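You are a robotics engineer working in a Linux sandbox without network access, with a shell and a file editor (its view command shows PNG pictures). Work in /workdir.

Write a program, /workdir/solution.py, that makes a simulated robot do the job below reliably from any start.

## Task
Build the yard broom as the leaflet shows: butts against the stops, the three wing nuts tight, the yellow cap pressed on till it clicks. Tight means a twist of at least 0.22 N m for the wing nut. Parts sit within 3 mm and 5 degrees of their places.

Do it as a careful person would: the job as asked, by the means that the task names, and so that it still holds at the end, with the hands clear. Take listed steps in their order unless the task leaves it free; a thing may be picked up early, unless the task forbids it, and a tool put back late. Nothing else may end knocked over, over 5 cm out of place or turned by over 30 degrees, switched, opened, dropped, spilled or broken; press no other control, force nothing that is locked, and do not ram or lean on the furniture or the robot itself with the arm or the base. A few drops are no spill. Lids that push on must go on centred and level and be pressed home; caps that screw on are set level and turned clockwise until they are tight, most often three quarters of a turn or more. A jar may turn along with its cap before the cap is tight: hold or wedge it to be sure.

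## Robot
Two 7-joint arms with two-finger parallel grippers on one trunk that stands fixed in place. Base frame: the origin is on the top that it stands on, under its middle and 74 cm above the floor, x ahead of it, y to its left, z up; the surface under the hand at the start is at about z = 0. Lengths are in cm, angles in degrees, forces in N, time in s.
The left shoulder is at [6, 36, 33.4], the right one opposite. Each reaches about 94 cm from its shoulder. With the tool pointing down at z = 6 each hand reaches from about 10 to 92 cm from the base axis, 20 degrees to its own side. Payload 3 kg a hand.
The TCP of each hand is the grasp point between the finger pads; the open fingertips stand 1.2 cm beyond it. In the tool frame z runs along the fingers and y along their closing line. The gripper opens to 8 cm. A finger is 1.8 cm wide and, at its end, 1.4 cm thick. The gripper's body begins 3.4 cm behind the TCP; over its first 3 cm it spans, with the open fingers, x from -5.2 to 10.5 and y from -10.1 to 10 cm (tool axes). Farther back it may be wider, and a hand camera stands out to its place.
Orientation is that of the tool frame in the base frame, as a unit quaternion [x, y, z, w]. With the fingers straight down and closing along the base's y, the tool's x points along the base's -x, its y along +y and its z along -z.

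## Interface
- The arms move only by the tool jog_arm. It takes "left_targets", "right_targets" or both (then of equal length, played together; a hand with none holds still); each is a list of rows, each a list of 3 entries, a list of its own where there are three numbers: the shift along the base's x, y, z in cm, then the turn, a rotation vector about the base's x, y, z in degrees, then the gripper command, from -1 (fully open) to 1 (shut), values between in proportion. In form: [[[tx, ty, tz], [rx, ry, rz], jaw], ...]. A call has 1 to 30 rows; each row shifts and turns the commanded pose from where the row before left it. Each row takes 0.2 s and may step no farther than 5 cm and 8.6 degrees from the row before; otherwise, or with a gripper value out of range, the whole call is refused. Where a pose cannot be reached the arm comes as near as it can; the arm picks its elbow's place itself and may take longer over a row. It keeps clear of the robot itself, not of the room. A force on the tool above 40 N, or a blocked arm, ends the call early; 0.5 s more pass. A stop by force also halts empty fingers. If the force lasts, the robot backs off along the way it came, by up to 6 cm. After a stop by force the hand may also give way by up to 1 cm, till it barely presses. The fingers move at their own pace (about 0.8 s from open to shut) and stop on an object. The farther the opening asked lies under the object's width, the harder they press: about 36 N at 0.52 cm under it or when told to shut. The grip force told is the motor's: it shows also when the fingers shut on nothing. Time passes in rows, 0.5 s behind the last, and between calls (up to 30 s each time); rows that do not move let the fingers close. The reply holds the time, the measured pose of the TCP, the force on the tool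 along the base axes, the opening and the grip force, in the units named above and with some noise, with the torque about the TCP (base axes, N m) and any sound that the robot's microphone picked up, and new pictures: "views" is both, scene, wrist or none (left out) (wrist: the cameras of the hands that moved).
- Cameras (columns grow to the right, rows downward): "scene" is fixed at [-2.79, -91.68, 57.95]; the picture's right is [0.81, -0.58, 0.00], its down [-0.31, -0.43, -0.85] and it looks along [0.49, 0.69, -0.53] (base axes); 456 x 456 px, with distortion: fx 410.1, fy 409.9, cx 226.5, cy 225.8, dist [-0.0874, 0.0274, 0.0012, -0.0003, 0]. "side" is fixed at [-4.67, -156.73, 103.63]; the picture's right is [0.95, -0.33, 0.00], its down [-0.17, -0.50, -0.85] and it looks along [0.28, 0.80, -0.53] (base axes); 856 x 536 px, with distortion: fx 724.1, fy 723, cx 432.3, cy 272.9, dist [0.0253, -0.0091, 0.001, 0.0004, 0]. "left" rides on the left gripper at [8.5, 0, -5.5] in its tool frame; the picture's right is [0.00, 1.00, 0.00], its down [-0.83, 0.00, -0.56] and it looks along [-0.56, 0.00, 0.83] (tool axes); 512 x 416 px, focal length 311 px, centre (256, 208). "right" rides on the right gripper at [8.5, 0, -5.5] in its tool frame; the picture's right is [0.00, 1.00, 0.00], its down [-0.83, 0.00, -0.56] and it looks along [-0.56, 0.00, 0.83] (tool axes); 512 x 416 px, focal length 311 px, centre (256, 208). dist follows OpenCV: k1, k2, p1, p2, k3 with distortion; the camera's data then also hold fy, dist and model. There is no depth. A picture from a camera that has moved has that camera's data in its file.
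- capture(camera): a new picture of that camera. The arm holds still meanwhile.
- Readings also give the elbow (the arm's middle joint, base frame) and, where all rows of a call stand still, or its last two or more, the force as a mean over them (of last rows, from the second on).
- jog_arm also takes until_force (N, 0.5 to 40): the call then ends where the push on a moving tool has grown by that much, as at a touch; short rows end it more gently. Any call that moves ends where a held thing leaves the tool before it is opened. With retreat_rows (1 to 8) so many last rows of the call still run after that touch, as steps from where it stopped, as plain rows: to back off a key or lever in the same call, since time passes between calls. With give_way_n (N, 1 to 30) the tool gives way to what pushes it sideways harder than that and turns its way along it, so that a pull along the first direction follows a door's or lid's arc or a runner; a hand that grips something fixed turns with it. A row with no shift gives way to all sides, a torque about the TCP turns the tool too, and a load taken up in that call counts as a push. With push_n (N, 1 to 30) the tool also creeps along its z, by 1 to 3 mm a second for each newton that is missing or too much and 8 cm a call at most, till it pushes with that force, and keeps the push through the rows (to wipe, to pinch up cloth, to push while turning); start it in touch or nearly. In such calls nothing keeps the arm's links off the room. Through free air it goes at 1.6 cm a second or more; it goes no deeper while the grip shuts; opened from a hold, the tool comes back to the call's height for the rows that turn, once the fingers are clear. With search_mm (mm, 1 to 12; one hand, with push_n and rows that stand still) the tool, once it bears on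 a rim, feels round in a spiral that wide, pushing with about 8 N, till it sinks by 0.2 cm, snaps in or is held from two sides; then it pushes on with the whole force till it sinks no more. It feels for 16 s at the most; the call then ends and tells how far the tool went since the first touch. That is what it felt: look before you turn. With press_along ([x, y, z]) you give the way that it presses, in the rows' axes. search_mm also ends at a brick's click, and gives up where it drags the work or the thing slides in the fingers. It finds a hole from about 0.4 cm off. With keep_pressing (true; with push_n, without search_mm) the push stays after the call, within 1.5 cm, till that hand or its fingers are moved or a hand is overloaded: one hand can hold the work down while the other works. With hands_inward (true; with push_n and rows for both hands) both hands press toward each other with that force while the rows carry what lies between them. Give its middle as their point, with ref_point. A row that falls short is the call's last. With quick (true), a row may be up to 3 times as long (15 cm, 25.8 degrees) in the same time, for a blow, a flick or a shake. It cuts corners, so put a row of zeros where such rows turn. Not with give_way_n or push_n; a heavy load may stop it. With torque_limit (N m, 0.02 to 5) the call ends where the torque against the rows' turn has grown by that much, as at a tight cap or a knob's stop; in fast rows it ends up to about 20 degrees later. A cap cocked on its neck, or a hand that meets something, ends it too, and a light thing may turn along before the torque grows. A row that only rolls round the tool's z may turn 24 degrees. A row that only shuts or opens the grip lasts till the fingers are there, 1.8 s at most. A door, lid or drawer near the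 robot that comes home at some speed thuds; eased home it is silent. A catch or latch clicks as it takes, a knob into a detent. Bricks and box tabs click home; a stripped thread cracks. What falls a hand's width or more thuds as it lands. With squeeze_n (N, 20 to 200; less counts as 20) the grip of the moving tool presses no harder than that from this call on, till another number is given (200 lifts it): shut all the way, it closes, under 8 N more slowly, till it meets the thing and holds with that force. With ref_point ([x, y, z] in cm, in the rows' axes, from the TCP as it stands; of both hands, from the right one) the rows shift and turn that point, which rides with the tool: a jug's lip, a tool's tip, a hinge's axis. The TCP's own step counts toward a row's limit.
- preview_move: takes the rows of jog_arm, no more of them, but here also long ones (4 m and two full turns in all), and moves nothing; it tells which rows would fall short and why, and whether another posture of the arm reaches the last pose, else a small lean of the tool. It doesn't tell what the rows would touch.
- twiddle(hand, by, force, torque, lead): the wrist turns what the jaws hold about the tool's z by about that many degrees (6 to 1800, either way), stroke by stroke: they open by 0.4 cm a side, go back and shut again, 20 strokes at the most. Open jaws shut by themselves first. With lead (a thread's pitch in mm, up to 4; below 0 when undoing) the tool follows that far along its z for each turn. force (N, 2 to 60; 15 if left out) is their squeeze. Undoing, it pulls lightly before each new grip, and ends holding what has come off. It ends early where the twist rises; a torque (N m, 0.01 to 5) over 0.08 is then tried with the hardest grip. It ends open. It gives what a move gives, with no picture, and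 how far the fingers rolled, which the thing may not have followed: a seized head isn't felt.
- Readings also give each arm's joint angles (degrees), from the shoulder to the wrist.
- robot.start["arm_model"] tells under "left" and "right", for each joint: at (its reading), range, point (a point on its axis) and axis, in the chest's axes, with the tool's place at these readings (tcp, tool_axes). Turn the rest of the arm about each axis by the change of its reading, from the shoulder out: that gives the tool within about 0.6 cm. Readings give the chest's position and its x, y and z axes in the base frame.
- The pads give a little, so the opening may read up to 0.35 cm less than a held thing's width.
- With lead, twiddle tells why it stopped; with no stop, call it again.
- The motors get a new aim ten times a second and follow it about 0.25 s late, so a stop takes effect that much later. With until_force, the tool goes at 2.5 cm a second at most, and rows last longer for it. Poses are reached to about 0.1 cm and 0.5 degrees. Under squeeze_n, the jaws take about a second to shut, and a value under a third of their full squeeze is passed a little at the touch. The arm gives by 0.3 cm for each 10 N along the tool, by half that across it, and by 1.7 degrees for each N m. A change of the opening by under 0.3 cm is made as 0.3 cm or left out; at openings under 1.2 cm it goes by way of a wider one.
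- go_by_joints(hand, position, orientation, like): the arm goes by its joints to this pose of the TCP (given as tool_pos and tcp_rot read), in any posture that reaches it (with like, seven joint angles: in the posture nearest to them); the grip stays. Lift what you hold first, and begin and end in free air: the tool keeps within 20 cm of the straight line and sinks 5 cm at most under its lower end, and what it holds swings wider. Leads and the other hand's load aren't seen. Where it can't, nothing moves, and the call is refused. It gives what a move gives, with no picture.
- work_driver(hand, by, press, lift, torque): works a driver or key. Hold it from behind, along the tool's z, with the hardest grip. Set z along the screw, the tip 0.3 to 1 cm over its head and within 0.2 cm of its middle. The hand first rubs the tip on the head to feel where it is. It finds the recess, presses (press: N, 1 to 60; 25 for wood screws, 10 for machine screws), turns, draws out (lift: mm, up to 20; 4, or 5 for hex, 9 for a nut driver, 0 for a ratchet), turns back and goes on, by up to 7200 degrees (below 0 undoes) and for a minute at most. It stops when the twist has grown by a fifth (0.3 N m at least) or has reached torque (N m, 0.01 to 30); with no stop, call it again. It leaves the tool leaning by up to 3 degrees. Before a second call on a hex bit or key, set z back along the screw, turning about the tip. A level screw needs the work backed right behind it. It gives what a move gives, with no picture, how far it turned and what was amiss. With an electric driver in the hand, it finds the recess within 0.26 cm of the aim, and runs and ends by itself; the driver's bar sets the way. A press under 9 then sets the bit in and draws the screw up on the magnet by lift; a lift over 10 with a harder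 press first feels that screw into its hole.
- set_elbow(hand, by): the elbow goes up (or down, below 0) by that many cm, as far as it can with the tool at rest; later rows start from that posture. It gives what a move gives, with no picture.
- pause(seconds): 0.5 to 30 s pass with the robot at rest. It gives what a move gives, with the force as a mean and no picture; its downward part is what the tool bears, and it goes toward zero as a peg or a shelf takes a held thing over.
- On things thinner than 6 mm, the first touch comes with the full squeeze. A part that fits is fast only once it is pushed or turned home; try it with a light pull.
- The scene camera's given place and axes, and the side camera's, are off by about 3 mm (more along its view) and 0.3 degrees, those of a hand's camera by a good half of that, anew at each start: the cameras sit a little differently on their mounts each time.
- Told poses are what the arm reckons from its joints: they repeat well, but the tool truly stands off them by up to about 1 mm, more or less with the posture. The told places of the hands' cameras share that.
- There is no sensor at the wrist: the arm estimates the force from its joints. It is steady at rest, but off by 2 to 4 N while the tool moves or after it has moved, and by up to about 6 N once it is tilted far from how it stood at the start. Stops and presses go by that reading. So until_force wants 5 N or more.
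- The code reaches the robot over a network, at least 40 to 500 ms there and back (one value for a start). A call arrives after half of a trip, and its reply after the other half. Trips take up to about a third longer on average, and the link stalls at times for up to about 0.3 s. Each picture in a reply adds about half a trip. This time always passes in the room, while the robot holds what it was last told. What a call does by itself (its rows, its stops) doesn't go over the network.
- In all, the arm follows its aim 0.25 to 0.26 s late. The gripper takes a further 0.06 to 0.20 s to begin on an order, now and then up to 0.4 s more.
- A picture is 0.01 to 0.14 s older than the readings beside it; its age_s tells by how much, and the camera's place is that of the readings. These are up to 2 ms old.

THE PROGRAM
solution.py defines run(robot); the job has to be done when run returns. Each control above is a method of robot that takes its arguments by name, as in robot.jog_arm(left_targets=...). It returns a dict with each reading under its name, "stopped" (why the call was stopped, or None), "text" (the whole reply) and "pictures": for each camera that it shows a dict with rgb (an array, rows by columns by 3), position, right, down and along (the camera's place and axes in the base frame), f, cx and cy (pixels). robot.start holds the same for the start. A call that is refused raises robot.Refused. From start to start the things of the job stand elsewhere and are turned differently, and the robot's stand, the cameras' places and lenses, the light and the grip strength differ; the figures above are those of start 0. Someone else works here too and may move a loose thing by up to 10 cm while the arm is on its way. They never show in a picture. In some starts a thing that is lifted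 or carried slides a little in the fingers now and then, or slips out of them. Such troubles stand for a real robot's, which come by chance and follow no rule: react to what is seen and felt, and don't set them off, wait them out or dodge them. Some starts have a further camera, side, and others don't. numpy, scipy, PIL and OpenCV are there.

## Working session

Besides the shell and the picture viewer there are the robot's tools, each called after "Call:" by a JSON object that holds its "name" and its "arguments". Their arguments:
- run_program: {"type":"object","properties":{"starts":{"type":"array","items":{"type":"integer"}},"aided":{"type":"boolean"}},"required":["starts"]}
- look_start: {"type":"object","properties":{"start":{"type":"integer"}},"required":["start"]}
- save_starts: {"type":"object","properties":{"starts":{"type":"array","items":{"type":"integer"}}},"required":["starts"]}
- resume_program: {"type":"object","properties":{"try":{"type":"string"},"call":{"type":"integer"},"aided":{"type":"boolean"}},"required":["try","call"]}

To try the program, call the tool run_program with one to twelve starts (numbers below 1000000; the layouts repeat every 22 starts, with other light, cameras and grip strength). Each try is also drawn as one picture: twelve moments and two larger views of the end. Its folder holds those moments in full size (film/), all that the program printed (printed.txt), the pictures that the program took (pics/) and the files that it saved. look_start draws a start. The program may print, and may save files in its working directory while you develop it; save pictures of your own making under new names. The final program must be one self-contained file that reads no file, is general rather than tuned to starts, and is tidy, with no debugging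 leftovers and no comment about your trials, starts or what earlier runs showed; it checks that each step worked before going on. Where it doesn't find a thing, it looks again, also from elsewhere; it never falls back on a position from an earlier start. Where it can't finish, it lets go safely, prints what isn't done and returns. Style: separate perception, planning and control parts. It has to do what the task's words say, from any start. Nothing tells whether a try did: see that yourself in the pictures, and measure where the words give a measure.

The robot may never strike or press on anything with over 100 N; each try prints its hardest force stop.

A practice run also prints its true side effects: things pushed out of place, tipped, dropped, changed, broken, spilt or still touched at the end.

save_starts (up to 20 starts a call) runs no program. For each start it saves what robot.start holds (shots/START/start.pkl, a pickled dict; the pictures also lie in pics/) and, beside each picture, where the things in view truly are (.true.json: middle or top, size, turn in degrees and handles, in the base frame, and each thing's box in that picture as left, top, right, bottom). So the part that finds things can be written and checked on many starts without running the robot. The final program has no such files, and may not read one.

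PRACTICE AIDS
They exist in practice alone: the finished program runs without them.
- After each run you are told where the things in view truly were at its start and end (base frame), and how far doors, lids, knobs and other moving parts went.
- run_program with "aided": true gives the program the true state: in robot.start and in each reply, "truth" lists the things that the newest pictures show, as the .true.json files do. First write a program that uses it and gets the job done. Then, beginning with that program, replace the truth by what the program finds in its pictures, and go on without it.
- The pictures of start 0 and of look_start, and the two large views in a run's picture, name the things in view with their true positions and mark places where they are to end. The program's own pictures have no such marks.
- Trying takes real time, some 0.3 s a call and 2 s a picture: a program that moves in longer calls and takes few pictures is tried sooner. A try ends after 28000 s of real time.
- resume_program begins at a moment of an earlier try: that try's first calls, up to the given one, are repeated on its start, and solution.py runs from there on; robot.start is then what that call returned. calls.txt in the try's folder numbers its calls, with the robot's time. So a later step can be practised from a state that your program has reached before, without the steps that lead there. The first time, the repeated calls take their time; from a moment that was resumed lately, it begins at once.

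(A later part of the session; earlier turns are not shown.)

```bash
cd /workdir && sed -n 330,680p src/p40*.py
```

```text
def cap_grasps(pose):
    width = 2 * CAP_RADIUS
    if not is_upright(pose, 0):
        return [Grasp(tool_pose((1.3, 0, FINGERTIP - 1.05), yaw), width, 4.2, 0, yaw == 0) for yaw in (0, 180)]
    return [Grasp(pose.inv() @ tool_pose(pose.p + (lowest_corner(pitch) + 0.2) * EZ, yaw, pitch), width, 4.2, cost, put=put)
            for pitch, put, cost in ((-45, 28, 0), (28, -45, 0), (0, 0, LAST_RESORT)) for yaw in range(0, 360, 15)]


def nut_grasps(pose):
    """An upright nut is taken by its boss; a lying one by its wing tips, so as to be stood up or, if it dips, laid flat.

    One that is hemmed in is taken askew, or higher up. Taken end to end, it would stay wedged on the finger between its wings.
    """
    if is_upright(pose, 2):
        return (leaning(0, 0.15, [0], 2 * BOSS_RADIUS, 2.8, 0, True, -6.0)
                + leaning(0, BOSS_HEIGHT + 0.1, (0, -15, 15), 2 * WING_HALF, 1.6, LAST_RESORT))
    thread, dips = heading(pose.R[:, 2]), pose.R[2, 2] < -0.25
    floor, span = pose(BOSS_HEIGHT * EZ)[2] - BOSS_RADIUS * np.hypot(*pose.R[:2, 2]), 2 * WING[:, 0].max()
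    outline = pose([(side * x, 0, z) for x, z in [(BOSS_RADIUS, 0), *WING] for side in (1, -1)])

    def grasp(point, tips, yaw, pitch, *more, put):
        spot = point * (1, 1, 0) + (floor + tips + lowest_corner(pitch)) * EZ
        return Grasp(pose.inv() @ tool_pose(spot, thread + yaw, pitch), *more, put=put, touch=dips and tips < 0.2)

    def pinch(askew, yaw, pitch):
        across = outline @ level(thread + askew + 90)
        middle = outline[[across.argmin(), across.argmax()]].mean(0) - 0.012 * pitch * level(thread + askew + yaw)
        cost = LAST_RESORT + 3 * dips + abs(askew) / 6 + abs(pitch) / 6
        return grasp(middle, 0.08, askew + yaw, pitch, np.ptp(across), np.ptp(across) + 1.2, cost, put=pitch)

    tippings = (((180, 0, -NUT_DIP), (0, 0, NUT_DIP), (180, 15, 15 - NUT_DIP), (0, -15, NUT_DIP - 15)) if dips
                else ((180, 20, -48), (0, -40, 28)))
    return ([grasp(pose((1.45 + 0.012 * abs(pitch)) * EZ), 0.08, yaw, pitch, span, 4.6, LAST_RESORT * dips, put=put)
             for yaw, pitch, put in tippings]
            + [pinch(askew, yaw, 0) for askew in (0, -18, 18, -38, 38) for yaw in (0, 180)]
            + [pinch(askew, yaw, pitch) for askew in (-56, 56) for yaw in (0, 180) for pitch in (0, -15, 15)]
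            + [grasp(pose(BOSS_HEIGHT / 2 * EZ), 1.0, yaw, pitch, BOSS_HEIGHT, 2.2, LAST_RESORT + 20 + abs(pitch) / 6, put=pitch)
               for yaw in (90, -90) for pitch in (0, -12, 12)])


def is_level(pose):
    return pose.R[2, 2] > np.cos(np.radians(5.0))


def rests_level(height):
    """A function that tells how a thing comes to rest on the table when let go at a pose."""
    return lambda pose: Pose.flat(*pose.p[:2], height, pose.yaw)


def bundle_rest(pose):
    return rests_level(0.0)(pose) @ BUNDLE_REST


def tube_rest(radius):
    return lambda pose: standing(pose.p * (1, 1, 0)) if is_upright(pose, 0) else rests_level(radius)(pose)


def rod(start, end, radius):
    return Solid((start + 0.6 * radius, 0, 0), (end - 0.6 * radius, 0, 0), radius)


def plate(top):
    return [Solid((-7.4, -12, 0), (1.5, 12, top)), Solid((1.5, -8.5, 0), (4.5, 8.5, top)),
            Solid((4.5, -4.5, 0), (7.4, 4.5, top))]


def slot(number):
    """Where a bundle lies in the shell: the grooves fan out from a point on the handle's side."""
    return (Pose.flat(FAN_CENTRE, 0, SHELL_FLOOR + BUTT_RADIUS, 180 + (number - 3.5) * FAN_STEP)
            @ Pose(STOP_RADIUS * EX))


def on_studs():
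    """Where washer and nut meet on each stud."""
    return [Pose.flat(*stud[:2], 3.5, yaw) for stud in STUDS for yaw in range(0, 180, 30)]


def along_handle(kind):
    """How far from the handle's thick end the mouth of the grip or the cap sits when it is home."""
    return kind.seats[0].p[0] - HANDLE.seats[0].p[0]


def on_handle(x):
    return [Pose((STUDS[2][0] - HANDLE_HOLE + x, 0, SHELL_FLOOR + HANDLE_FLAT))]


SHELL = Kind("shell", plate(SHELL_FLOOR)
             + [Solid((-7.4, -10, 0), (0.8, 10, STOP_TOP)), Solid((1.2, -1.7, 0), (7.2, 1.7, 1.9))]
             + [Solid(stud + STUD_RADIUS * EZ, stud + (STUD_TOP - STUD_RADIUS) * EZ, STUD_RADIUS) for stud in STUDS],
             shell_shape, find_shells, shell_grasps, rests_level(0), [Pose()])
BUNDLE = Kind("bundle", [rod(0, 9.5, BUTT_RADIUS), rod(9, 21, 1.12), rod(20, BUNDLE_LENGTH, 1.4)],
              bundle_shape, find_bundles, bundle_grasps, bundle_rest, [slot(number) for number in range(8)])
BAR = Kind("clamp bar", [Solid((-1.3, -11.8, -BAR_THICK), (1.3, 11.8, 0))], bar_shape, find_bars, bar_grasps,
           rests_level(BAR_THICK), [Pose.flat(KNOB_X, 0, 2.7, yaw) for yaw in (0, 180)])
HANDLE = Kind("handle", [rod(0, HANDLE_STEP, HANDLE_RADIUS), rod(HANDLE_STEP - 1, HANDLE_LENGTH, SPIGOT_RADIUS)],
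              handle_shape, find_handles, handle_grasps, rests_level(HANDLE_RADIUS), on_handle(0))
COVER = Kind("cover", plate(COVER_THICK) + [Solid((KNOB_X - 1, -5.9, 0), (KNOB_X + 1, 5.9, KNOB_TOP))],
             cover_shape, find_covers, cover_grasps, rests_level(0), [Pose(2.8 * EZ)])
WASHER = Kind("washer", [Solid((-0.9, -0.9, -WASHER_THICK), (0.9, 0.9, 0))],
              washer_shape, fit_washer, washer_grasps, rests_level(WASHER_THICK), on_studs())
NUT = Kind("wing nut", [Solid((-0.6, -0.6, 0), (0.6, 0.6, BOSS_HEIGHT)), Solid((-1.5, 0, 1.0), (1.5, 0, 1.7), 0.2)],
           nut_shape, fit_nut, nut_grasps, nut_rest, on_studs())
GRIP = Kind("grip", [rod(0, GRIP_LENGTH, GRIP_RADIUS)], grip_shape, find_grips, grip_grasps,
            tube_rest(GRIP_RADIUS), on_handle(HANDLE_STEP))
CAP = Kind("cap", [Solid((0.7, -0.7, -0.7), (1.6, 0.7, 0.7), 0.7), rod(2.3, CAP_LENGTH, 0.9)],
           cap_shape, find_caps, cap_grasps, tube_rest(CAP_RADIUS), on_handle(HANDLE_LENGTH - CAP_DEPTH))
TRAY = Kind("tray", [Solid((-4.8, -13.5, 0), (4.8, 13.5, TRAY_TOP - 0.1))]
            + [Solid((0.9, y - 0.5, 0), (5.0, y + 0.5, 2.0)) for y in (-7, 7)]
            + [Solid((x - 1.5, y - 0.35, 0), (x + 1.5, y + 0.35, 1.7)) for x, y, _ in WASHERS_ON_TRAY],
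            tray_shape, find_trays)
LEAFLET = Kind("leaflet", [Solid((0, -LEAFLET_HALF, -16), (32, LEAFLET_HALF, 0), 0.3),
                           Solid((10, -LEAFLET_HALF, -16), (32, LEAFLET_HALF, 0), 0.9)])
OTHER_WORK = Kind("other work", [Solid((12, -100, 0), (100, -2, 5)), Solid((31, -100, 0), (100, 0, 30))])
WALL = Kind("wall", [Solid((0, -200, 0), (20, 200, 150))])
ARM_BASE = Kind("robot", [Solid((0, 0, 0), (0, 0, 45), 9.0), Solid((-16, -6.5, 0), (-3, 6.5, 1), 3.0)])
POLE = Kind("pole", [Solid((-4, 0, 0), (0, 0, 60), 5.5)])
# The room that the broom takes, and that which the hands need round and over it.
HEAD_ROOM = Kind("head", plate(3.5) + [Solid(stud + (-1.4, -1.4, 0), stud + (1.4, 1.4, 5.6)) for stud in STUDS])
FAN_ROOM = Kind("fan", [Solid((x - 7, -half, 0), (x, half, 3)) for x, half in zip(range(-7, -35, -7), (11, 12, 13, 14.3))])
TIPS_ROOM = Kind("tips", [Solid((-37, -15.3, 0), (-31, 15.3, 3))])
LANE_ROOM = Kind("lane", [Solid((7, -2.7, 0), (15, 2.7, 3)), Solid((15, -1.3, 0), (35, 1.3, 3))])
TAIL_ROOM = Kind("tail", [Solid((21, -3.0, 0), (47, 3.0, 3))])
HAND_ROOM = Kind("hands", [Solid((-19, -20, 6), (6, 20, 25)), Solid((6, -10, 6), (48, 10, 25))])
SMALL_PARTS = (WASHER, NUT)
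# The leaflet's steps: what is fitted, how many of it, and the room that must be free for it.
STEPS = [(SHELL, 1, HEAD_ROOM), (BUNDLE, 8, FAN_ROOM), (BAR, 1, HEAD_ROOM), (HANDLE, 1, LANE_ROOM), (COVER, 1, HEAD_ROOM),
         (WASHER, 3, HEAD_ROOM), (NUT, 3, TAIL_ROOM), (GRIP, 1, TAIL_ROOM), (CAP, 1, TAIL_ROOM)]


def fit_again(kind, pose, floors, view):
    """The fit of a thing that was last known to be at this pose. A thing that looks the same when turned keeps its axes."""
    middle = pose(middle_of(kind))
    if kind in SMALL_PARTS:
        fit = max((kind.find(middle, floor, [view]) for floor in floors), key=lambda fit: fit.share)
        if kind is WASHER:
            return fit._replace(pose=Pose(fit.pose.p, swing(pose.R[:, 2], fit.pose.R[:, 2]) @ pose.R))
        return fit if fit.pose.R[:, 0] @ pose.R[:, 0] > 0 else fit._replace(pose=half_turned(fit.pose))
    slack = RAISED if lowest(moved(pose, balls(kind.solids))) > 0.3 else ON_TABLE
    shifts = np.outer(np.arange(-1.2, 1.21, 0.1), pose.R[:, 1]) if kind in (BUNDLE, HANDLE) else level_shifts(1.2, 0.1)
    shifted, = search_pose(kind.shape, [pose], [view], shifts, 2.0)
    fits = [fit_pose(kind.shape, guess, [view], slack, reaches, Pose.flat(*guess(middle_of(kind)), guess.yaw))
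            for guess, reaches in ((pose, (14, 9, 6, 4, 3, 2, 1.5)), (shifted, (6, 4, 3, 2, 1.5)))]
    fit = fits[fits[1].share > fits[0].share + 0.03]
    return on_its_tie(fit, [view]) if kind is BUNDLE else fit


def lies_at(kind, pose, place):
    """Whether a thing at this pose has gone into a place in the broom. A bundle may yet be short of its stop."""
    points = np.zeros(3) if kind in SMALL_PARTS else corners(kind.solids[0]._replace(pad=0.0))
    off = np.abs(place.inv()(pose(points)) - points - (kind is BUNDLE) * 1.8 * EX)
    return is_level(pose) and np.all(off < {BUNDLE.name: (2.2, 0.6, 0.6), HANDLE.name: (2.0, 1.0, 0.9)}.get(kind.name, (0.6, 0.6, 0.9)))


def survey_tour(left, right, shift):
    """Rows of hand, x, y, pitch and roll that lead from the hands' first y over the whole table."""
    return [(0, 50, max(left, 25), 0, 0),
            (1, 58 + shift, right - 6, -25, 0), (1, 30 + abs(shift), right - 6, -30, 0),
            (0, 46, max(left + 10, 27), -10, 0),
            (1, 30 + abs(shift), right + 16, -30, 0), (1, 58 + shift, right + 16, -25, 0),
            (1, 45, min(right, -25), -10, 0),
            (0, 60 + shift, left - 6, -25, 0), (0, 32 + abs(shift), left - 6, -30, 0),
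            (0, 36 + abs(shift), left + 10, -30, 12), (0, 62 + shift, left + 10, -25, 12)]


class Workshop:
    """What is known of the table, and the plans that follow from it."""

    def __init__(self, arms):
        self.arms = arms
        self.parts = []
        self.fixtures = [Thing(ARM_BASE, Pose(arm.shoulder * (1, 1, 0))) for arm in arms]
        self.fixtures += [Thing(POLE, Pose()), Thing(WALL, Pose((87.5, 0, 0)))]
        self.site = self.planned = None
        self.barriers, self.refused, self.caution, self.dragging = {}, [], CAUTION, False

    def furnish(self, tray, leaflet, wall, tips):
        """Note the fixtures. The table beyond the bundles' tips is left to the other work."""
        self.parts = []
        self.fixtures[4:] = [Thing(TRAY, tray), Thing(LEAFLET, leaflet @ Pose(R=turn(-LEAFLET_LEAN * EY))),
                             Thing(WALL, Pose.flat(0, wall, 0, 90)), Thing(OTHER_WORK, Pose((tips - 3.5) * EY))]
        for arm, other in zip(self.arms, self.arms[::-1]):
            arm.wall = wall
            arm.parking = self.parking_stance(arm)
            self.barriers[other] = arm.barrier(arm.parking)

    def all(self, kind):
        return [thing for thing in self.parts + self.fixtures if thing.kind is kind]

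    def loose(self, kind):
        return [thing for thing in self.all(kind) if not thing.seat]

    def fitted(self, kind):
        return [thing for thing in self.all(kind) if thing.seat]

    def one(self, kind):
        return self.all(kind)[0]

    def head(self):
        """The part by which the broom's place is seen."""
        return (self.fitted(COVER) or self.all(SHELL))[0]

    def free_seats(self, kind):
        return [seat for seat in kind.seats
                if all(np.linalg.norm((seat.p - thing.seat.p)[:2]) > 1.0 for thing in self.fitted(kind))]

    def team(self):
        """The arm that works at the handle's end, and the one that works at the head meanwhile."""
        first = int(np.argmax(self.team_comforts(self.site.R[None], self.site.p[None])))
        return self.arms[first], self.arms[1 - first]

    def steadying(self, kind):
        """The arm and the grasp by which the broom can be held: by the cover's knob, the end of the handle, or the grip."""
        arm, fixed = self.team()[kind is COVER], Obstacles(self.fixtures)
        grasps = (kind.grasps(self.site) if kind is not HANDLE else
                  [Grasp(tool_pose((x, 0, FINGERTIP - 0.65), yaw), 2 * SPIGOT_RADIUS, 3.6) for x in (29, 26, 23) for yaw in (180, 0)])
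        for grasp in grasps:
            if self.allows(arm, self.site @ kind.seats[0] @ grasp.tool, grasp.opening, fixed):
                return arm, grasp._replace(peek=0.0)
        self.refused.clear()
        raise Trouble(f"the broom cannot be held by its {kind.name}")

    def straddling(self):
        """The arm and the grasp whose fingers stand either side of the handle. It leans back to leave room at the head."""
        arm, handle = self.team()[0], self.one(HANDLE)
        for (yaw, pitch), x, opening in itertools.product(((180, 22), (0, -25), (180, 12), (180, 0), (0, 0)), (30, 27, 24), (6.0, 4.4)):
            tool = tool_pose((x, 0, lowest_corner(pitch) - 0.65), yaw, pitch)
            if self.allows(arm, handle.pose @ tool, opening, self.obstacles(handle)):
                return arm, Grasp(tool, 2 * SPIGOT_RADIUS, opening)
        return self.steadying(HANDLE)

    def way_back(self):
        """A slide by the cover's knob to where the broom was to be built, if it has been moved and that place is still free."""
        ends, cover, fixed = np.outer((-30, 35), EX), self.one(COVER), Obstacles(self.fixtures)
        if (not cover.seat or np.linalg.norm(self.site(ends) - self.planned(ends), axis=1).max() < 6.0
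                or self.in_the_way(moved(self.planned, balls(HEAD_ROOM.solids + FAN_ROOM.solids + LANE_ROOM.solids)), 0.0)):
            return None
        target = self.planned @ cover.seat
        picks = self.picks(cover, cover.pose, without=[thing for thing in self.parts if thing.seat])
        ways = [Transfer(cover, arm, grasp, target) for arm, grasp in picks
                if self.allows(arm, target @ grasp.tool, grasp.opening, fixed)]
        return min(ways, key=lambda way: way.grasp.cost, default=None)

    def swing_handle(self, angle):
        """The handle, with all that is on it, has been seen at this angle to the head."""
        swung = Pose.flat(*STUDS[2], angle) @ Pose(-STUDS[2])
        for thing in self.fitted(HANDLE) + self.fitted(GRIP) + self.fitted(CAP):
            self.correct(thing, self.site @ swung @ thing.kind.seats[0])

    def seat_at(self, kind, pose):
        """The free seat, if any, into which a thing at this pose has fallen when its turn had come."""
        earlier = STEPS[:[step[0] for step in STEPS].index(kind)]
        if kind is SHELL or any(self.loose(step[0]) for step in earlier):
            return None
        if kind in (GRIP, CAP):
            return self.seat_on_handle(kind, pose)
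        return next((seat for seat in self.free_seats(kind) if lies_at(kind, pose, self.site @ seat)), None)

    def seat_on_handle(self, kind, pose):
        """The seat of a grip or cap that is seen at this pose, if it has been started on the handle."""
        handle = self.one(HANDLE).pose
        ends = handle.inv()(pose(np.outer((0, GRIP_LENGTH if kind is GRIP else CAP_BODY), EX)))
        started = np.abs(ends[:, 1:]).max() < 1.2 and ends[:, 0].min() < HANDLE_LENGTH - 0.3
        return self.site.inv() @ handle @ Pose(ends[:, 0].min() * EX) if started else None

    def turners(self, seat):
        """The arms that can give a nut in this seat half a turn at a stroke, the one with most ease first."""
        fixed, spot = Obstacles(self.fixtures), self.site(seat.p + NUT_GRIP * EZ)
        arms = [arm for arm in self.arms if all(self.allows(arm, tool_pose(spot, arm.mid_yaw(spot) + yaw), WING_CLEARANCE, fixed)
                                                for yaw in range(-90, 91, 30))]
        return sorted(arms, key=lambda arm: -min(arm.comfort(spot), 5.0))

    def team_comforts(self, axes, origins):
        """Per arm at the handle's end and per pose of the shell: how well within reach the work of both arms lies."""
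        ends = [np.min([arm.comfort(axes @ (x * EX) + origins) for x in (27, 34, 41)], axis=0) + 1.5 for arm in self.arms]
        heads = [np.min([arm.comfort(axes @ stud + origins) for stud in STUDS], axis=0) + 1.0 for arm in self.arms]
        return np.minimum(ends, heads[::-1])

    def obstacles(self, *but, also=()):
        return Obstacles([thing for thing in [*self.parts, *self.fixtures, *also] if thing not in but])

    def rooms(self, kind):
        """The rooms that the broom comes to fill before a thing of this kind is fitted.

        Till the shell is in place, bundles may lie where the fan will be.
        """
        last = 0 if kind is BUNDLE and self.loose(SHELL) else [step[0] for step in STEPS].index(kind)
        return [Thing(room, self.site) for room in {room.name: room for _, _, room in STEPS[:last + 1]}.values()]

    def set_site(self, pose):
        """The shell is to lie here, or lies here with all that is fitted to it."""
        self.site = pose
        for thing in self.parts:
            if thing.seat:
                thing.pose = pose @ thing.seat

    def correct(self, thing, pose):
        """A part of the broom has been seen at this pose; from now on it moves with the broom from there."""
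        thing.pose, thing.seat = pose, self.site.inv() @ pose

    def floor(self, spot):
        """The height of what a small thing at this spot would lie on."""
        plates = ((self.one(TRAY), rectangle(*TRAY_HALF), TRAY_TOP), (self.one(COVER), OUTLINE, COVER_THICK))
        tops = [thing.pose.p[2] + top for thing, outline, top in plates if within(outline, thing.pose.inv()(spot))]
        if self.fitted(BUNDLE) and Obstacles(self.fitted(BUNDLE)).clearances(np.array([spot]))[0] < 0.5:
            tops.append(2.5)
        return max(tops, default=0.0)

    def floors(self, spot):
        """The heights on which a small thing near this spot may lie. A nut may have fallen on its stud."""
        on_stud = self.fitted(WASHER) and np.linalg.norm((self.site(STUDS) - spot)[:, :2], axis=1).min() < 1.5
        return {self.floor(spot + 1.5 * level(yaw)) for yaw in range(0, 360, 45)} | ({THREAD_START} if on_stud else set())

    def vacant(self, points):
        """Which of these points lie on no known thing but the tray."""
        leaflet = self.one(LEAFLET)
        local = leaflet.pose.inv()(points * (1, 1, 0))
        known = Obstacles([t for t in self.parts + self.fixtures if not t.lost and t.kind not in (TRAY, LEAFLET)])
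        return (known.clearances(points) > 0.7) & ((local[:, 0] < -0.5) | (np.abs(local[:, 1]) > LEAFLET_HALF + 2))

    def is_new(self, kind, pose):
        """Whether a thing at this pose is none of those of its kind whose places are known."""
        places = [(other.middle, other.pose.p) for other in self.all(kind) if not other.lost]
        if kind is BUNDLE:
            return all(np.linalg.norm(np.cross(np.subtract(ends, pose.p), pose.R[:, 0]), axis=1).max() > 1.2
                       or np.linalg.norm(ends[1] - pose.p) > 6.0 for ends in places)
        return all(np.linalg.norm((middle - pose(middle_of(kind)))[:2]) > 1.3 for middle, _ in places)

    def in_the_way(self, body, margin):
        return Obstacles([thing for thing in self.parts if not thing.seat]).near(body, margin)

    def site_costs(self, axes, origins):
        """Per pose of the shell: how strained the arms are there, and how much must go by way of the table."""
        def comfort(point):
            return np.array([arm.comfort(axes @ point + origins) for arm in self.arms])

        knob, fan = KNOB_X * EX, [slot(number)(15 * EX) for number in (0, 7)]
        errands = [(self.one(BAR).middle, knob, 3.0), (self.one(COVER).pose(knob), knob, 1.5),
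                   (self.one(HANDLE).pose(11 * EX), 12 * EX, 0.5)]
        errands += [(bundle.pose(15 * EX), np.mean(fan, axis=0), 0.7) for bundle in self.all(BUNDLE)]
        errands += [(washer.middle, stud, 0.7) for washer in self.all(WASHER) for stud in STUDS]
        costs = sum(cost * np.all(np.minimum(comfort(place), [[arm.comfort(source)] for arm in self.arms]) < 0.5, axis=0)
                    for source, place, cost in errands)
        alone = np.min([comfort(place).max(0) for place in (*fan, *STUDS, 12 * EX)], axis=0)
        together = self.team_comforts(axes, origins).max(0)
        return costs - 2 * np.minimum(alone, 3) - np.minimum(together, 3) + 50 * (np.minimum(alone, together) < 0)

    def roomy_sites(self):
        """The axes and origins of the shell's poses at which the broom and the hands keep clear of the fixtures."""
        fixed, axes, origins = Obstacles(self.fixtures), [], []
        spots = GRID[(GRID[:, 0] > 20) & (GRID[:, 0] < 64) & (GRID[:, 1] % 2 == 0)]
        rooms = [(fixed.clearances(GRID, z), balls([solid._replace(high=(*solid.high[:2], solid.low[2]))
```

```bash
cd /workdir && sed -n 680,1010p src/p40*.py
```

```text
        rooms = [(fixed.clearances(GRID, z), balls([solid._replace(high=(*solid.high[:2], solid.low[2]))
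                                                    for room in kinds for solid in room.solids], 3.0))
                 for z, kinds in ((1.0, (TAIL_ROOM, TIPS_ROOM, LANE_ROOM, FAN_ROOM, HEAD_ROOM)), (7.0, (HAND_ROOM,)))]
        for yaw in range(2, 360, 4):
            free = spots
            for clearances, body in rooms:
                for points in np.array_split(moved(Pose.flat(0, 0, 0, yaw), body), 8):
                    free = free[np.all(clearances[grid_cells(free[:, None] + points[:, :2])] > 0.9, axis=1)]
            axes += [turn(yaw * EZ)] * len(free)
            origins += [(*spot, 0.0) for spot in free]
        return np.reshape(axes, (-1, 3, 3)), np.reshape(origins, (-1, 3))

    def likely_sites(self, count):
        """Poses for the shell, well apart, that leave room for the broom; each with its cost, best first."""
        axes, origins = self.roomy_sites()
        costs = self.site_costs(axes, origins)
        loose = Obstacles([thing for thing in self.parts if thing.kind is not SHELL])
        head, rest = balls(HEAD_ROOM.solids, 2.5), balls(FAN_ROOM.solids + LANE_ROOM.solids + TAIL_ROOM.solids, 2.5)
        found = []
        for number in np.argsort(costs)[:min(1500, np.sum(costs < 40))]:
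            pose = Pose(origins[number], axes[number])
            cost = sum(2.0 if thing.kind is BUNDLE else 1.0 for thing in loose.near(moved(pose, head), 1.0))
            found.append((costs[number] + cost + 0.3 * len(loose.near(moved(pose, rest), 0.5)), pose))
        sites = []
        for cost, pose in sorted(found, key=lambda site: site[0]):
            if all(np.linalg.norm(pose(STUDS) - other(STUDS), axis=1).max() > 4.0 for _, other in sites):
                sites.append((cost, pose))
        return sites[:count]

    def rehearse(self, site):
        """Play the whole job through in thought; tell how much has to go by way of the table."""
        shop, cost = copy.copy(self), 0.0
        shop.parts, shop.site = [copy.copy(thing) for thing in self.parts], site
        if not all([shop.steadying(HANDLE), shop.steadying(COVER), *(shop.team()[1] in shop.turners(s) for s in NUT.seats[::6])]):
            raise Trouble("the nuts are out of reach")
        for _ in range(MOST_MOVES):
            way = shop.next_move()
            if way is None:
                return cost
            way.thing.seat = way.seat
            way.thing.pose = way.target if way.seat else way.thing.kind.rest(way.target)
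            cost += 0 if way.seat else 8.0 if way.grasp.opening == 0 else 3.0 if way.thing.kind in (WASHER, BAR) else 0.6
            if cost > 45:
                break
            log('   ', way.thing.kind.name, way.arm.side, 'IN' if way.seat else way.thing.middle[:2])
        raise Trouble("the plan leads nowhere")

    def choose_site(self):
        """The best of the first few likely sites at which the whole job can be done."""
        workable = []
        for cost, site in self.likely_sites(12):
            try:
                workable.append((cost + self.rehearse(site), site))
                log('site', fp(site), round(cost, 1), round(workable[-1][0], 1))
            except Trouble as trouble:
                log('site', fp(site), round(cost, 1), trouble)
                continue
            if len(workable) == 3:
                break
        if not workable:
            raise Trouble("there is no room to build the broom")
        self.site = self.planned = min(workable, key=lambda choice: choice[0])[1]

    def parking_stance(self, arm):
        """High up and drawn in, turned away from the other arm, as far as the wall lets hand and elbow."""
        walls, pinch = Obstacles(self.all(WALL)), np.clip(27 - arm.wall + arm.shoulder[1], 0, 10)
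        for yaw in np.sign(arm.shoulder[1]) * np.arange(50, -31, -10):
            stance = np.r_[arm.shoulder[:2] + (32 + pinch) * level(yaw)[:2], 42 - 0.6 * pinch, yaw, 0, 0]
            if not walls.near(moved(stance_pose(stance), gripper_balls(8.0)), 6.0):
                break
        return stance

    def allows(self, arm, tool, opening, obstacles, peek=0.0):
        """Whether the arm can come down to this tool pose from above."""
        if tool.R[2, 2] > -0.3 or np.linalg.norm((tool.p - arm.shoulder)[:2]) > 90:
            return False
        stance, hand = arm.stance(tool), gripper_balls(round(opening, 1))
        body, above = moved(tool, hand), [backed(stance, HOVER), backed(stance, HOVER, peek)]
        way = np.array([stance, raised(stance, LIFT), *above])
        return (lowest(body) > -0.05 and arm.ease(way) > 0 and not obstacles.near(body, 0.1)
                and not any(other is arm and np.all(np.abs(stance - failed) < (2, 2, 10, 12, 5, 5)) for other, failed in self.refused)
                and not obstacles.arm_gaps(arm, way).any() and arm.passes(way, self.barriers[arm], self.caution)
                and not any(obstacles.near(moved(stance_pose(up), hand), 0.9) for up in above))

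    def picks(self, thing, pose, exact=False, without=(), also=(), under=np.inf):
        """The arms and grasps, under a cost, by which a thing at this pose can be taken, were some things gone or others there."""
        obstacles = self.obstacles(thing, *without, also=also)
        askew = thing.kind not in (GRIP, CAP) and not is_level(pose) or thing.kind in (GRIP, CAP) and abs(pose.R[2, 0]) > 0.09
        if exact and askew or obstacles.pin(moved(pose, balls(thing.kind.solids))):
            return []
        grasps = [grasp._replace(peek=grasp.peek * exact) for grasp in thing.kind.grasps(pose)
                  if grasp.cost < under and (grasp.exact or not exact)]
        return [(arm, grasp) for grasp in grasps for arm in self.arms
                if self.allows(arm, pose @ grasp.tool, grasp.opening, obstacles, grasp.peek)
                and not obstacles.near(moved(pose @ grasp.tool, gripper_balls(round(grasp.width, 1))), 0.0)]

    def effort(self, way):
        """What a transfer costs: a poor grasp, much turning, a strained arm."""
        start, goal = (way.arm.stance(end @ way.grasp.tool) for end in (way.thing.pose, way.target))
        return way.grasp.cost + abs(goal[3] - start[3]) / 60 - min(way.arm.ease([start, goal]), 6.0)

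    def fittings(self, thing, picks, seats):
        """The transfers by which these picks go on into these seats."""
        fixed = Obstacles(self.fixtures)
        arms = self.turners(seats[0]) if thing.kind is NUT else self.team()[:1] if thing.kind in (GRIP, CAP) else self.arms
        return (Transfer(thing, arm, grasp, self.site @ seat, seat) for arm, grasp in picks if arm in arms
                for seat in seats if self.allows(arm, self.site @ seat @ grasp.tool, grasp.opening, fixed))

    def fitters(self, thing, seats):
        """The arms that can put a thing in one of these seats."""
        grasps = [grasp for grasp in thing.kind.grasps(self.site @ seats[0]) if grasp.exact]
        return [arm for arm in self.arms if any(self.fittings(thing, [(arm, grasp) for grasp in grasps], seats))]

    def deliveries(self, thing, seats):
        """The ways to bring a thing to one of these seats, best first."""
        return sorted(self.fittings(thing, self.picks(thing, thing.pose, exact=True), seats), key=self.effort)

    def parkings(self, thing, picks, takers):
        """Ways to set a thing down clear of all else and of the broom, best within reach of one of the takers."""
        others = self.obstacles(thing)
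        room = np.min([others.clearances(GRID) - 1.6, Obstacles(self.rooms(thing.kind)).clearances(GRID) - 2.0,
                       GRID[:, 0] - 12.0, 78.0 - GRID[:, 0]], axis=0)
        spots = GRID[(room > 0) & np.all(GRID % 2 == 0, axis=1)]
        spots = np.column_stack([spots, np.zeros(len(spots))])
        reach = np.max([arm.comfort(spots) for arm in takers], axis=0)
        base = np.linalg.norm(spots - thing.middle, axis=1) / 10 - np.minimum(reach, 0) * 2 - np.minimum(reach, 8) / 3
        body, choices = balls(thing.kind.solids, 2.5), []
        for number, (arm, grasp) in enumerate(picks[:12]):
            for spin in range(-180, 180, 15):
                tool = tool_pose((0, 0, 0), arm.stance(thing.pose @ grasp.tool)[3] + spin, grasp.put)
                target = tool @ grasp.tool.inv()
                height = 0.08 - min(lowest(moved(target, body)), -lowest_corner(grasp.put))
                target = target.shifted(height * EZ - target(middle_of(thing.kind)) * (1, 1, 0))
                tool, footprint = target @ grasp.tool, moved(target, body)
                need = footprint[:, 3] + 6.0 * (footprint[:, 2] > 6)
                spare = np.min(room[grid_cells(spots[:, None, :2] + footprint[:, :2])] - need, axis=1)
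                free = spots[spare > 0]
                if not len(free):
                    continue
                stances = arm.stance(tool) + np.column_stack([free, np.zeros_like(free)])
                ease = np.minimum(arm.eases(stances), arm.eases(raised(stances, LIFT)))
                costs = ((base - np.minimum(spare, 5.0 if thing.kind is NUT else 2.5))[spare > 0] + grasp.cost + number / 4
                         + abs(spin) / 60 - np.minimum(ease, 4) / 2 + 1000 * (ease <= 0))
                for rank in range(8):
                    best = np.argmin(costs)
                    if costs[best] < 500:
                        choices.append((costs[best] + rank, arm, grasp, target.shifted(free[best])))
                    costs[np.linalg.norm(free - free[best], axis=1) < 5.0] += 1000
        for _, arm, grasp, target in sorted(choices, key=lambda choice: choice[0]):
            if self.allows(arm, target @ grasp.tool, grasp.opening, others):
                yield Transfer(thing, arm, grasp, target)

    def side_step(self, thing, seats=None):
        """A move of a thing to where it can be fitted from, or at least nearer to that; None if there is none.

        Without seats it must go in any case, and any place will do from which it can be taken again.
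        """
        wanted, rooms = seats or self.free_seats(thing.kind), self.rooms(thing.kind)
        takers = self.fitters(thing, wanted) or self.arms
        picks = sorted(self.picks(thing, thing.pose), key=lambda pick: self.effort(Transfer(thing, *pick, thing.pose)))

        def merit(pose):
            if any(self.fittings(thing, self.picks(thing, pose, exact=True, also=rooms), wanted)):
                return 3
            retakes = self.picks(thing, pose, also=rooms, under=LAST_RESORT + 1)
            arms = [arm for arm, grasp in retakes if grasp.cost < LAST_RESORT]
            return bool(arms) + any(arm in takers for arm in arms) or 0.5 * bool(retakes)

        best = (merit(thing.pose) if seats else 0, None)
        for count, way in enumerate(itertools.islice(self.parkings(thing, picks, takers) if picks else (), 150)):
            best = max(best, (merit(thing.kind.rest(way.target)), way), key=lambda choice: choice[0])
            if best[0] == 3 or best[1] and (count > 60 or way.grasp.cost >= LAST_RESORT and best[0] == 2):
                break
        return best[1]

    def drag(self, thing):
        """A pull of a thing, under the shut fingers, to where it can be taken or has more room; None if there is none."""
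        others, body, middle = self.obstacles(thing), thing.body, thing.middle
        gaps = others.gaps(body, 2.0)
        top = np.max((body[:, 2] + body[:, 3])[np.linalg.norm((body[:, :3] - middle)[:, :2], axis=1) < 1.6])
        tools = [tool_pose((*middle[:2], top), yaw, pitch) @ Pose((-0.9 * np.sign(pitch), aside, -FINGERTIP))
                 for aside in (0, 0.8, -0.8) for pitch in (0, -20, 20) for yaw in thing.pose.yaw + np.arange(90, 450, 30)]
        touches = [(arm, tool) for tool in tools for arm in self.arms if self.allows(arm, tool, 0.0, others)]
        merits = []
        for yaw, length in itertools.product(thing.pose.yaw + np.arange(0, 360, 30), (2.0, 4.0, 7.0)) if touches else ():
            shift = length * level(yaw)
            steps = [body + (*share * shift, 0) for share in np.linspace(0.2, 1, 5)]
            if np.all(others.gaps(np.vstack(steps), 2.0) > np.minimum(gaps, 0.2) - 0.15):
                costs = [grasp.cost for _, grasp in self.picks(thing, thing.pose.shifted(shift))]
                merits.append((np.sum(others.gaps(steps[-1], 2.0) - gaps) + 10 - min(costs, default=60) / 6 - length / 5, shift))
        for merit, shift in sorted(merits, key=lambda choice: -choice[0]):
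            for arm, tool in touches[:24] if merit > 0 else ():
                if all(self.allows(arm, tool.shifted(share * shift), 0.0, others) for share in (0.5, 1)):
                    return Transfer(thing, arm, Grasp(thing.pose.inv() @ tool, 0.0, 0.0, touch=True), thing.pose.shifted(shift))

    def rolling(self, handle):
        """A stroke of the shut fingers across the handle that rolls its hole toward the top; None if there is no room."""
        others = self.obstacles(handle)
        aside = HANDLE_RADIUS * np.radians(np.clip(handle.roll, -70, 70)) + 0.2 * np.sign(handle.roll)
        shift = aside * handle.pose.R[:, 1]
        for x, yaw, arm in itertools.product((15, 12.5, 17.5), (90, -90), self.arms):
            tool = tool_pose((x, -aside / 4, HANDLE_RADIUS + FINGERTIP), yaw)
            if (not others.near(handle.body + (*shift, 0), 0.1)
                    and all(self.allows(arm, (handle.pose @ tool).shifted(share * shift), 0.0, others) for share in (0, 1))):
                return Transfer(handle, arm, Grasp(tool, 0.0, 0.0, touch=True), handle.pose.shifted(shift))
        return None

    def make_way(self, things, seats=None):
        """A side step of one of these things or, failing that, of a thing that keeps the hands from one; at last a drag."""
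        blockers = (other for thing in things for other in self.parts if other is not thing and not other.seat
                    and len(self.picks(thing, thing.pose, without=[other])) > len(self.picks(thing, thing.pose)))
        stuck = [thing for thing in things if self.dragging and not self.picks(thing, thing.pose)]
        neighbours = (other for thing in stuck for other in self.in_the_way(thing.body, 2.0) if other is not thing)
        for way in itertools.chain((self.side_step(thing, seats) for thing in things), map(self.side_step, blockers),
                                   map(self.drag, itertools.chain(stuck, neighbours))):
            if way:
                return way
        raise Trouble(f"the {things[0].kind.name} cannot be moved")

    def next_bundle(self):
        """A move toward filling the groove that has least in its way, best with a bundle that is in the way."""
        body = balls(BUNDLE.solids)
        blocked = {seat: self.in_the_way(moved(self.site @ seat, body), 2.0) for seat in self.free_seats(BUNDLE)}
        seat = min(blocked, key=lambda s: len(blocked[s]) - 0.9 * any(thing.kind is BUNDLE for thing in blocked[s]))
        bundles = sorted([thing for thing in blocked[seat] if thing.kind is BUNDLE] or self.loose(BUNDLE),
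                         key=lambda bundle: -sum(bundle in things for things in blocked.values()))
        if any(thing is not bundles[0] for thing in blocked[seat]):
            return self.make_way([t for t in blocked[seat] if t.kind is not BUNDLE] or bundles[::-1])
        ways = (way for bundle in bundles for way in self.deliveries(bundle, [seat]))
        return next(ways, None) or self.make_way(bundles, [seat])

    def hemmed_in(self):
        """The parts that can be taken now, but not once the broom has grown beside them."""
        for thing in self.parts:
            rooms = self.rooms(thing.kind) if thing.kind in (WASHER, NUT, GRIP, CAP) else self.rooms(SHELL)
            if (thing.kind is not SHELL and Obstacles(rooms).near(thing.body, 10.0) and self.picks(thing, thing.pose)
                    and not self.picks(thing, thing.pose, also=rooms)):
                yield thing

    def next_part(self, kind, room):
        """A move toward filling the seat of this kind that the fewest loose parts can get to."""
        blockers = [t for t in self.in_the_way(moved(self.site, balls(room.solids)), 1.0) if t.kind is not kind]
        if blockers:
            return self.make_way(blockers)
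        if kind is HANDLE and abs(self.one(HANDLE).roll) > MOST_ROLL:
            return self.rolling(self.one(HANDLE)) or self.make_way(self.loose(HANDLE))
        if kind is SHELL:
            for way in filter(None, map(self.side_step, self.hemmed_in())):
                return way
        groups = [list(seats) for _, seats in itertools.groupby(self.free_seats(kind), lambda seat: tuple(seat.p))]
        seats, ways = min(((seats, [way for thing in self.loose(kind) for way in self.deliveries(thing, seats)])
                           for seats in groups), key=lambda choice: len({way.thing for way in choice[1]}))
        if not ways:
            return self.make_way(self.loose(kind), seats)
        return min(ways, key=self.effort)

    def next_move(self):
        """The transfer that the job calls for next; None when all is fitted. The means grow bolder till there is one."""
        for self.caution, self.dragging in ((CAUTION, False), (DARING, False), (DARING, True)):
            try:
                return self.plan_move()
            except Trouble:
                if self.dragging:
                    self.refused.clear()
                    raise

    def plan_move(self):
        """A standing grip is laid down early, lest it be knocked over; else the leaflet sets the order."""
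        grip = self.one(GRIP)
        if is_upright(grip.pose, 0) and self.picks(grip, grip.pose, under=LAST_RESORT):
            way = self.side_step(grip)
            if way and way.grasp.cost < LAST_RESORT:
                return way
        for kind, _, room in STEPS:
            if self.loose(kind):
                return self.next_bundle() if kind is BUNDLE else self.next_part(kind, room)
        return None

    def routes(self, arm, start, goal, opening, load, obstacles, barrier):
        """Ways from one stance to another, clear of the obstacles and the other arm: up, across, by a hub if need be, down.

        A way may come as near to a thing as its ends do. A tool that leans far may be righted before it rises.
        """
        bodies = ([] if load is None else [load]) + [gripper_balls(round(opening, 1))]
        first_gap, last_gap = (gap_between(arm.bulk(end), barrier) - 0.3 for end in (start, goal))
        leeway = min(CAUTION, first_gap, max(last_gap, DARING - 1.0))
        margins = [np.minimum(obstacles.gaps(moved(stance_pose(start), body), 0.9),
                              np.maximum(obstacles.gaps(moved(stance_pose(goal), body), 0.9), 0.1)) - 0.1 for body in bodies]
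        floors = [min(lowest(moved(stance_pose(start), body)) - 0.1, 0.5) for body in bodies]
        arm_margins = obstacles.arm_gaps(arm, start) * 1.1

        def clear(stances):
            stances = np.vstack([between(a, b, 2.5, 6.0) for a, b in zip([start, *stances], stances)])
            if (arm.ease(stances) < min(0.0, arm.ease(start) - 1.0) or not arm.passes(stances, barrier, leeway)
                    or np.any(obstacles.arm_gaps(arm, stances) < arm_margins)):
                return False
            axes = stance_axes(stances)
            for body, margin, floor in zip(bodies, margins, floors):
                points = (body[:, :3] @ axes.transpose(0, 2, 1) + stances[:, None, :3]).reshape(-1, 3)
                swept = np.column_stack([points, np.tile(body[:, 3], len(stances))])
                if (lowest(swept) < floor or np.any(obstacles.gaps(swept, 0.9) < margin)
                        or body is load and gap_between(swept, barrier[:len(arm.HAND_BULK)]) < 2.0):
                    return False
            return True

        first, last = (end * (1, 1, 1, 1, 0, 0) for end in (start, goal))
        crossings = [[start, goal], [start, first, last, goal]]
        for x, y in itertools.product(range(30, 62, 6), range(-48, 84, 8)):
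            turns = [np.array([x, y, 0, yaw, 0, 0]) for yaw in (start[3], (start[3] + goal[3]) / 2, goal[3])]
            crossings += [[start, turns[1], goal], [start, *turns[::2], goal], [start, first, *turns[::2], last, goal]]
        choices = [(rise + 3 * len(way) + np.linalg.norm(np.diff(np.array(way)[:, :2], axis=0), axis=1).sum(), rise, way)
                   for way in crossings for rise in (0, 3, 7, 12, 20, 30)]
        for _, rise, way in sorted(choices, key=lambda choice: choice[0])[:400]:
            way = np.array(way)
            way[:, 2] = np.maximum(way[:, 2], min(start[2], goal[2]) + rise)
            righted = [[first, way[0] * (1, 1, 1, 1, 0, 0), *way[1:]]] * int(abs(start[4]) > 25)
            yield from ([*stances, goal] for stances in filter(clear, [way, *righted]))

    def lookouts(self):
        """Spots from over which the whole of the work's part of the table can be seen."""
        first, last = self.one(OTHER_WORK).pose.p[1] + 12, self.all(WALL)[-1].pose.p[1] - 18
        return np.array(list(itertools.product((30, 54), np.linspace(first, last, 5))))

    def viewpoints(self, arm, eye, near):
        """Stances that put the hand camera at this place, looking down; those like a given stance first."""
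        tools = [tool_pose(eye, near[3] + yaw, -20) @ Pose(-CAMERA_MOUNT.p) for yaw in range(0, 360, 20)]
        obstacles = self.obstacles()
        stances = [arm.stance(tool) for tool in tools
                   if self.allows(arm, tool, 8.0, obstacles) and not obstacles.near(moved(tool, gripper_balls(8.0)), 1.5)]
        return sorted(stances, key=lambda s: abs(s[3] - near[3]) / 30 - min(arm.ease(s), 4.0))
```

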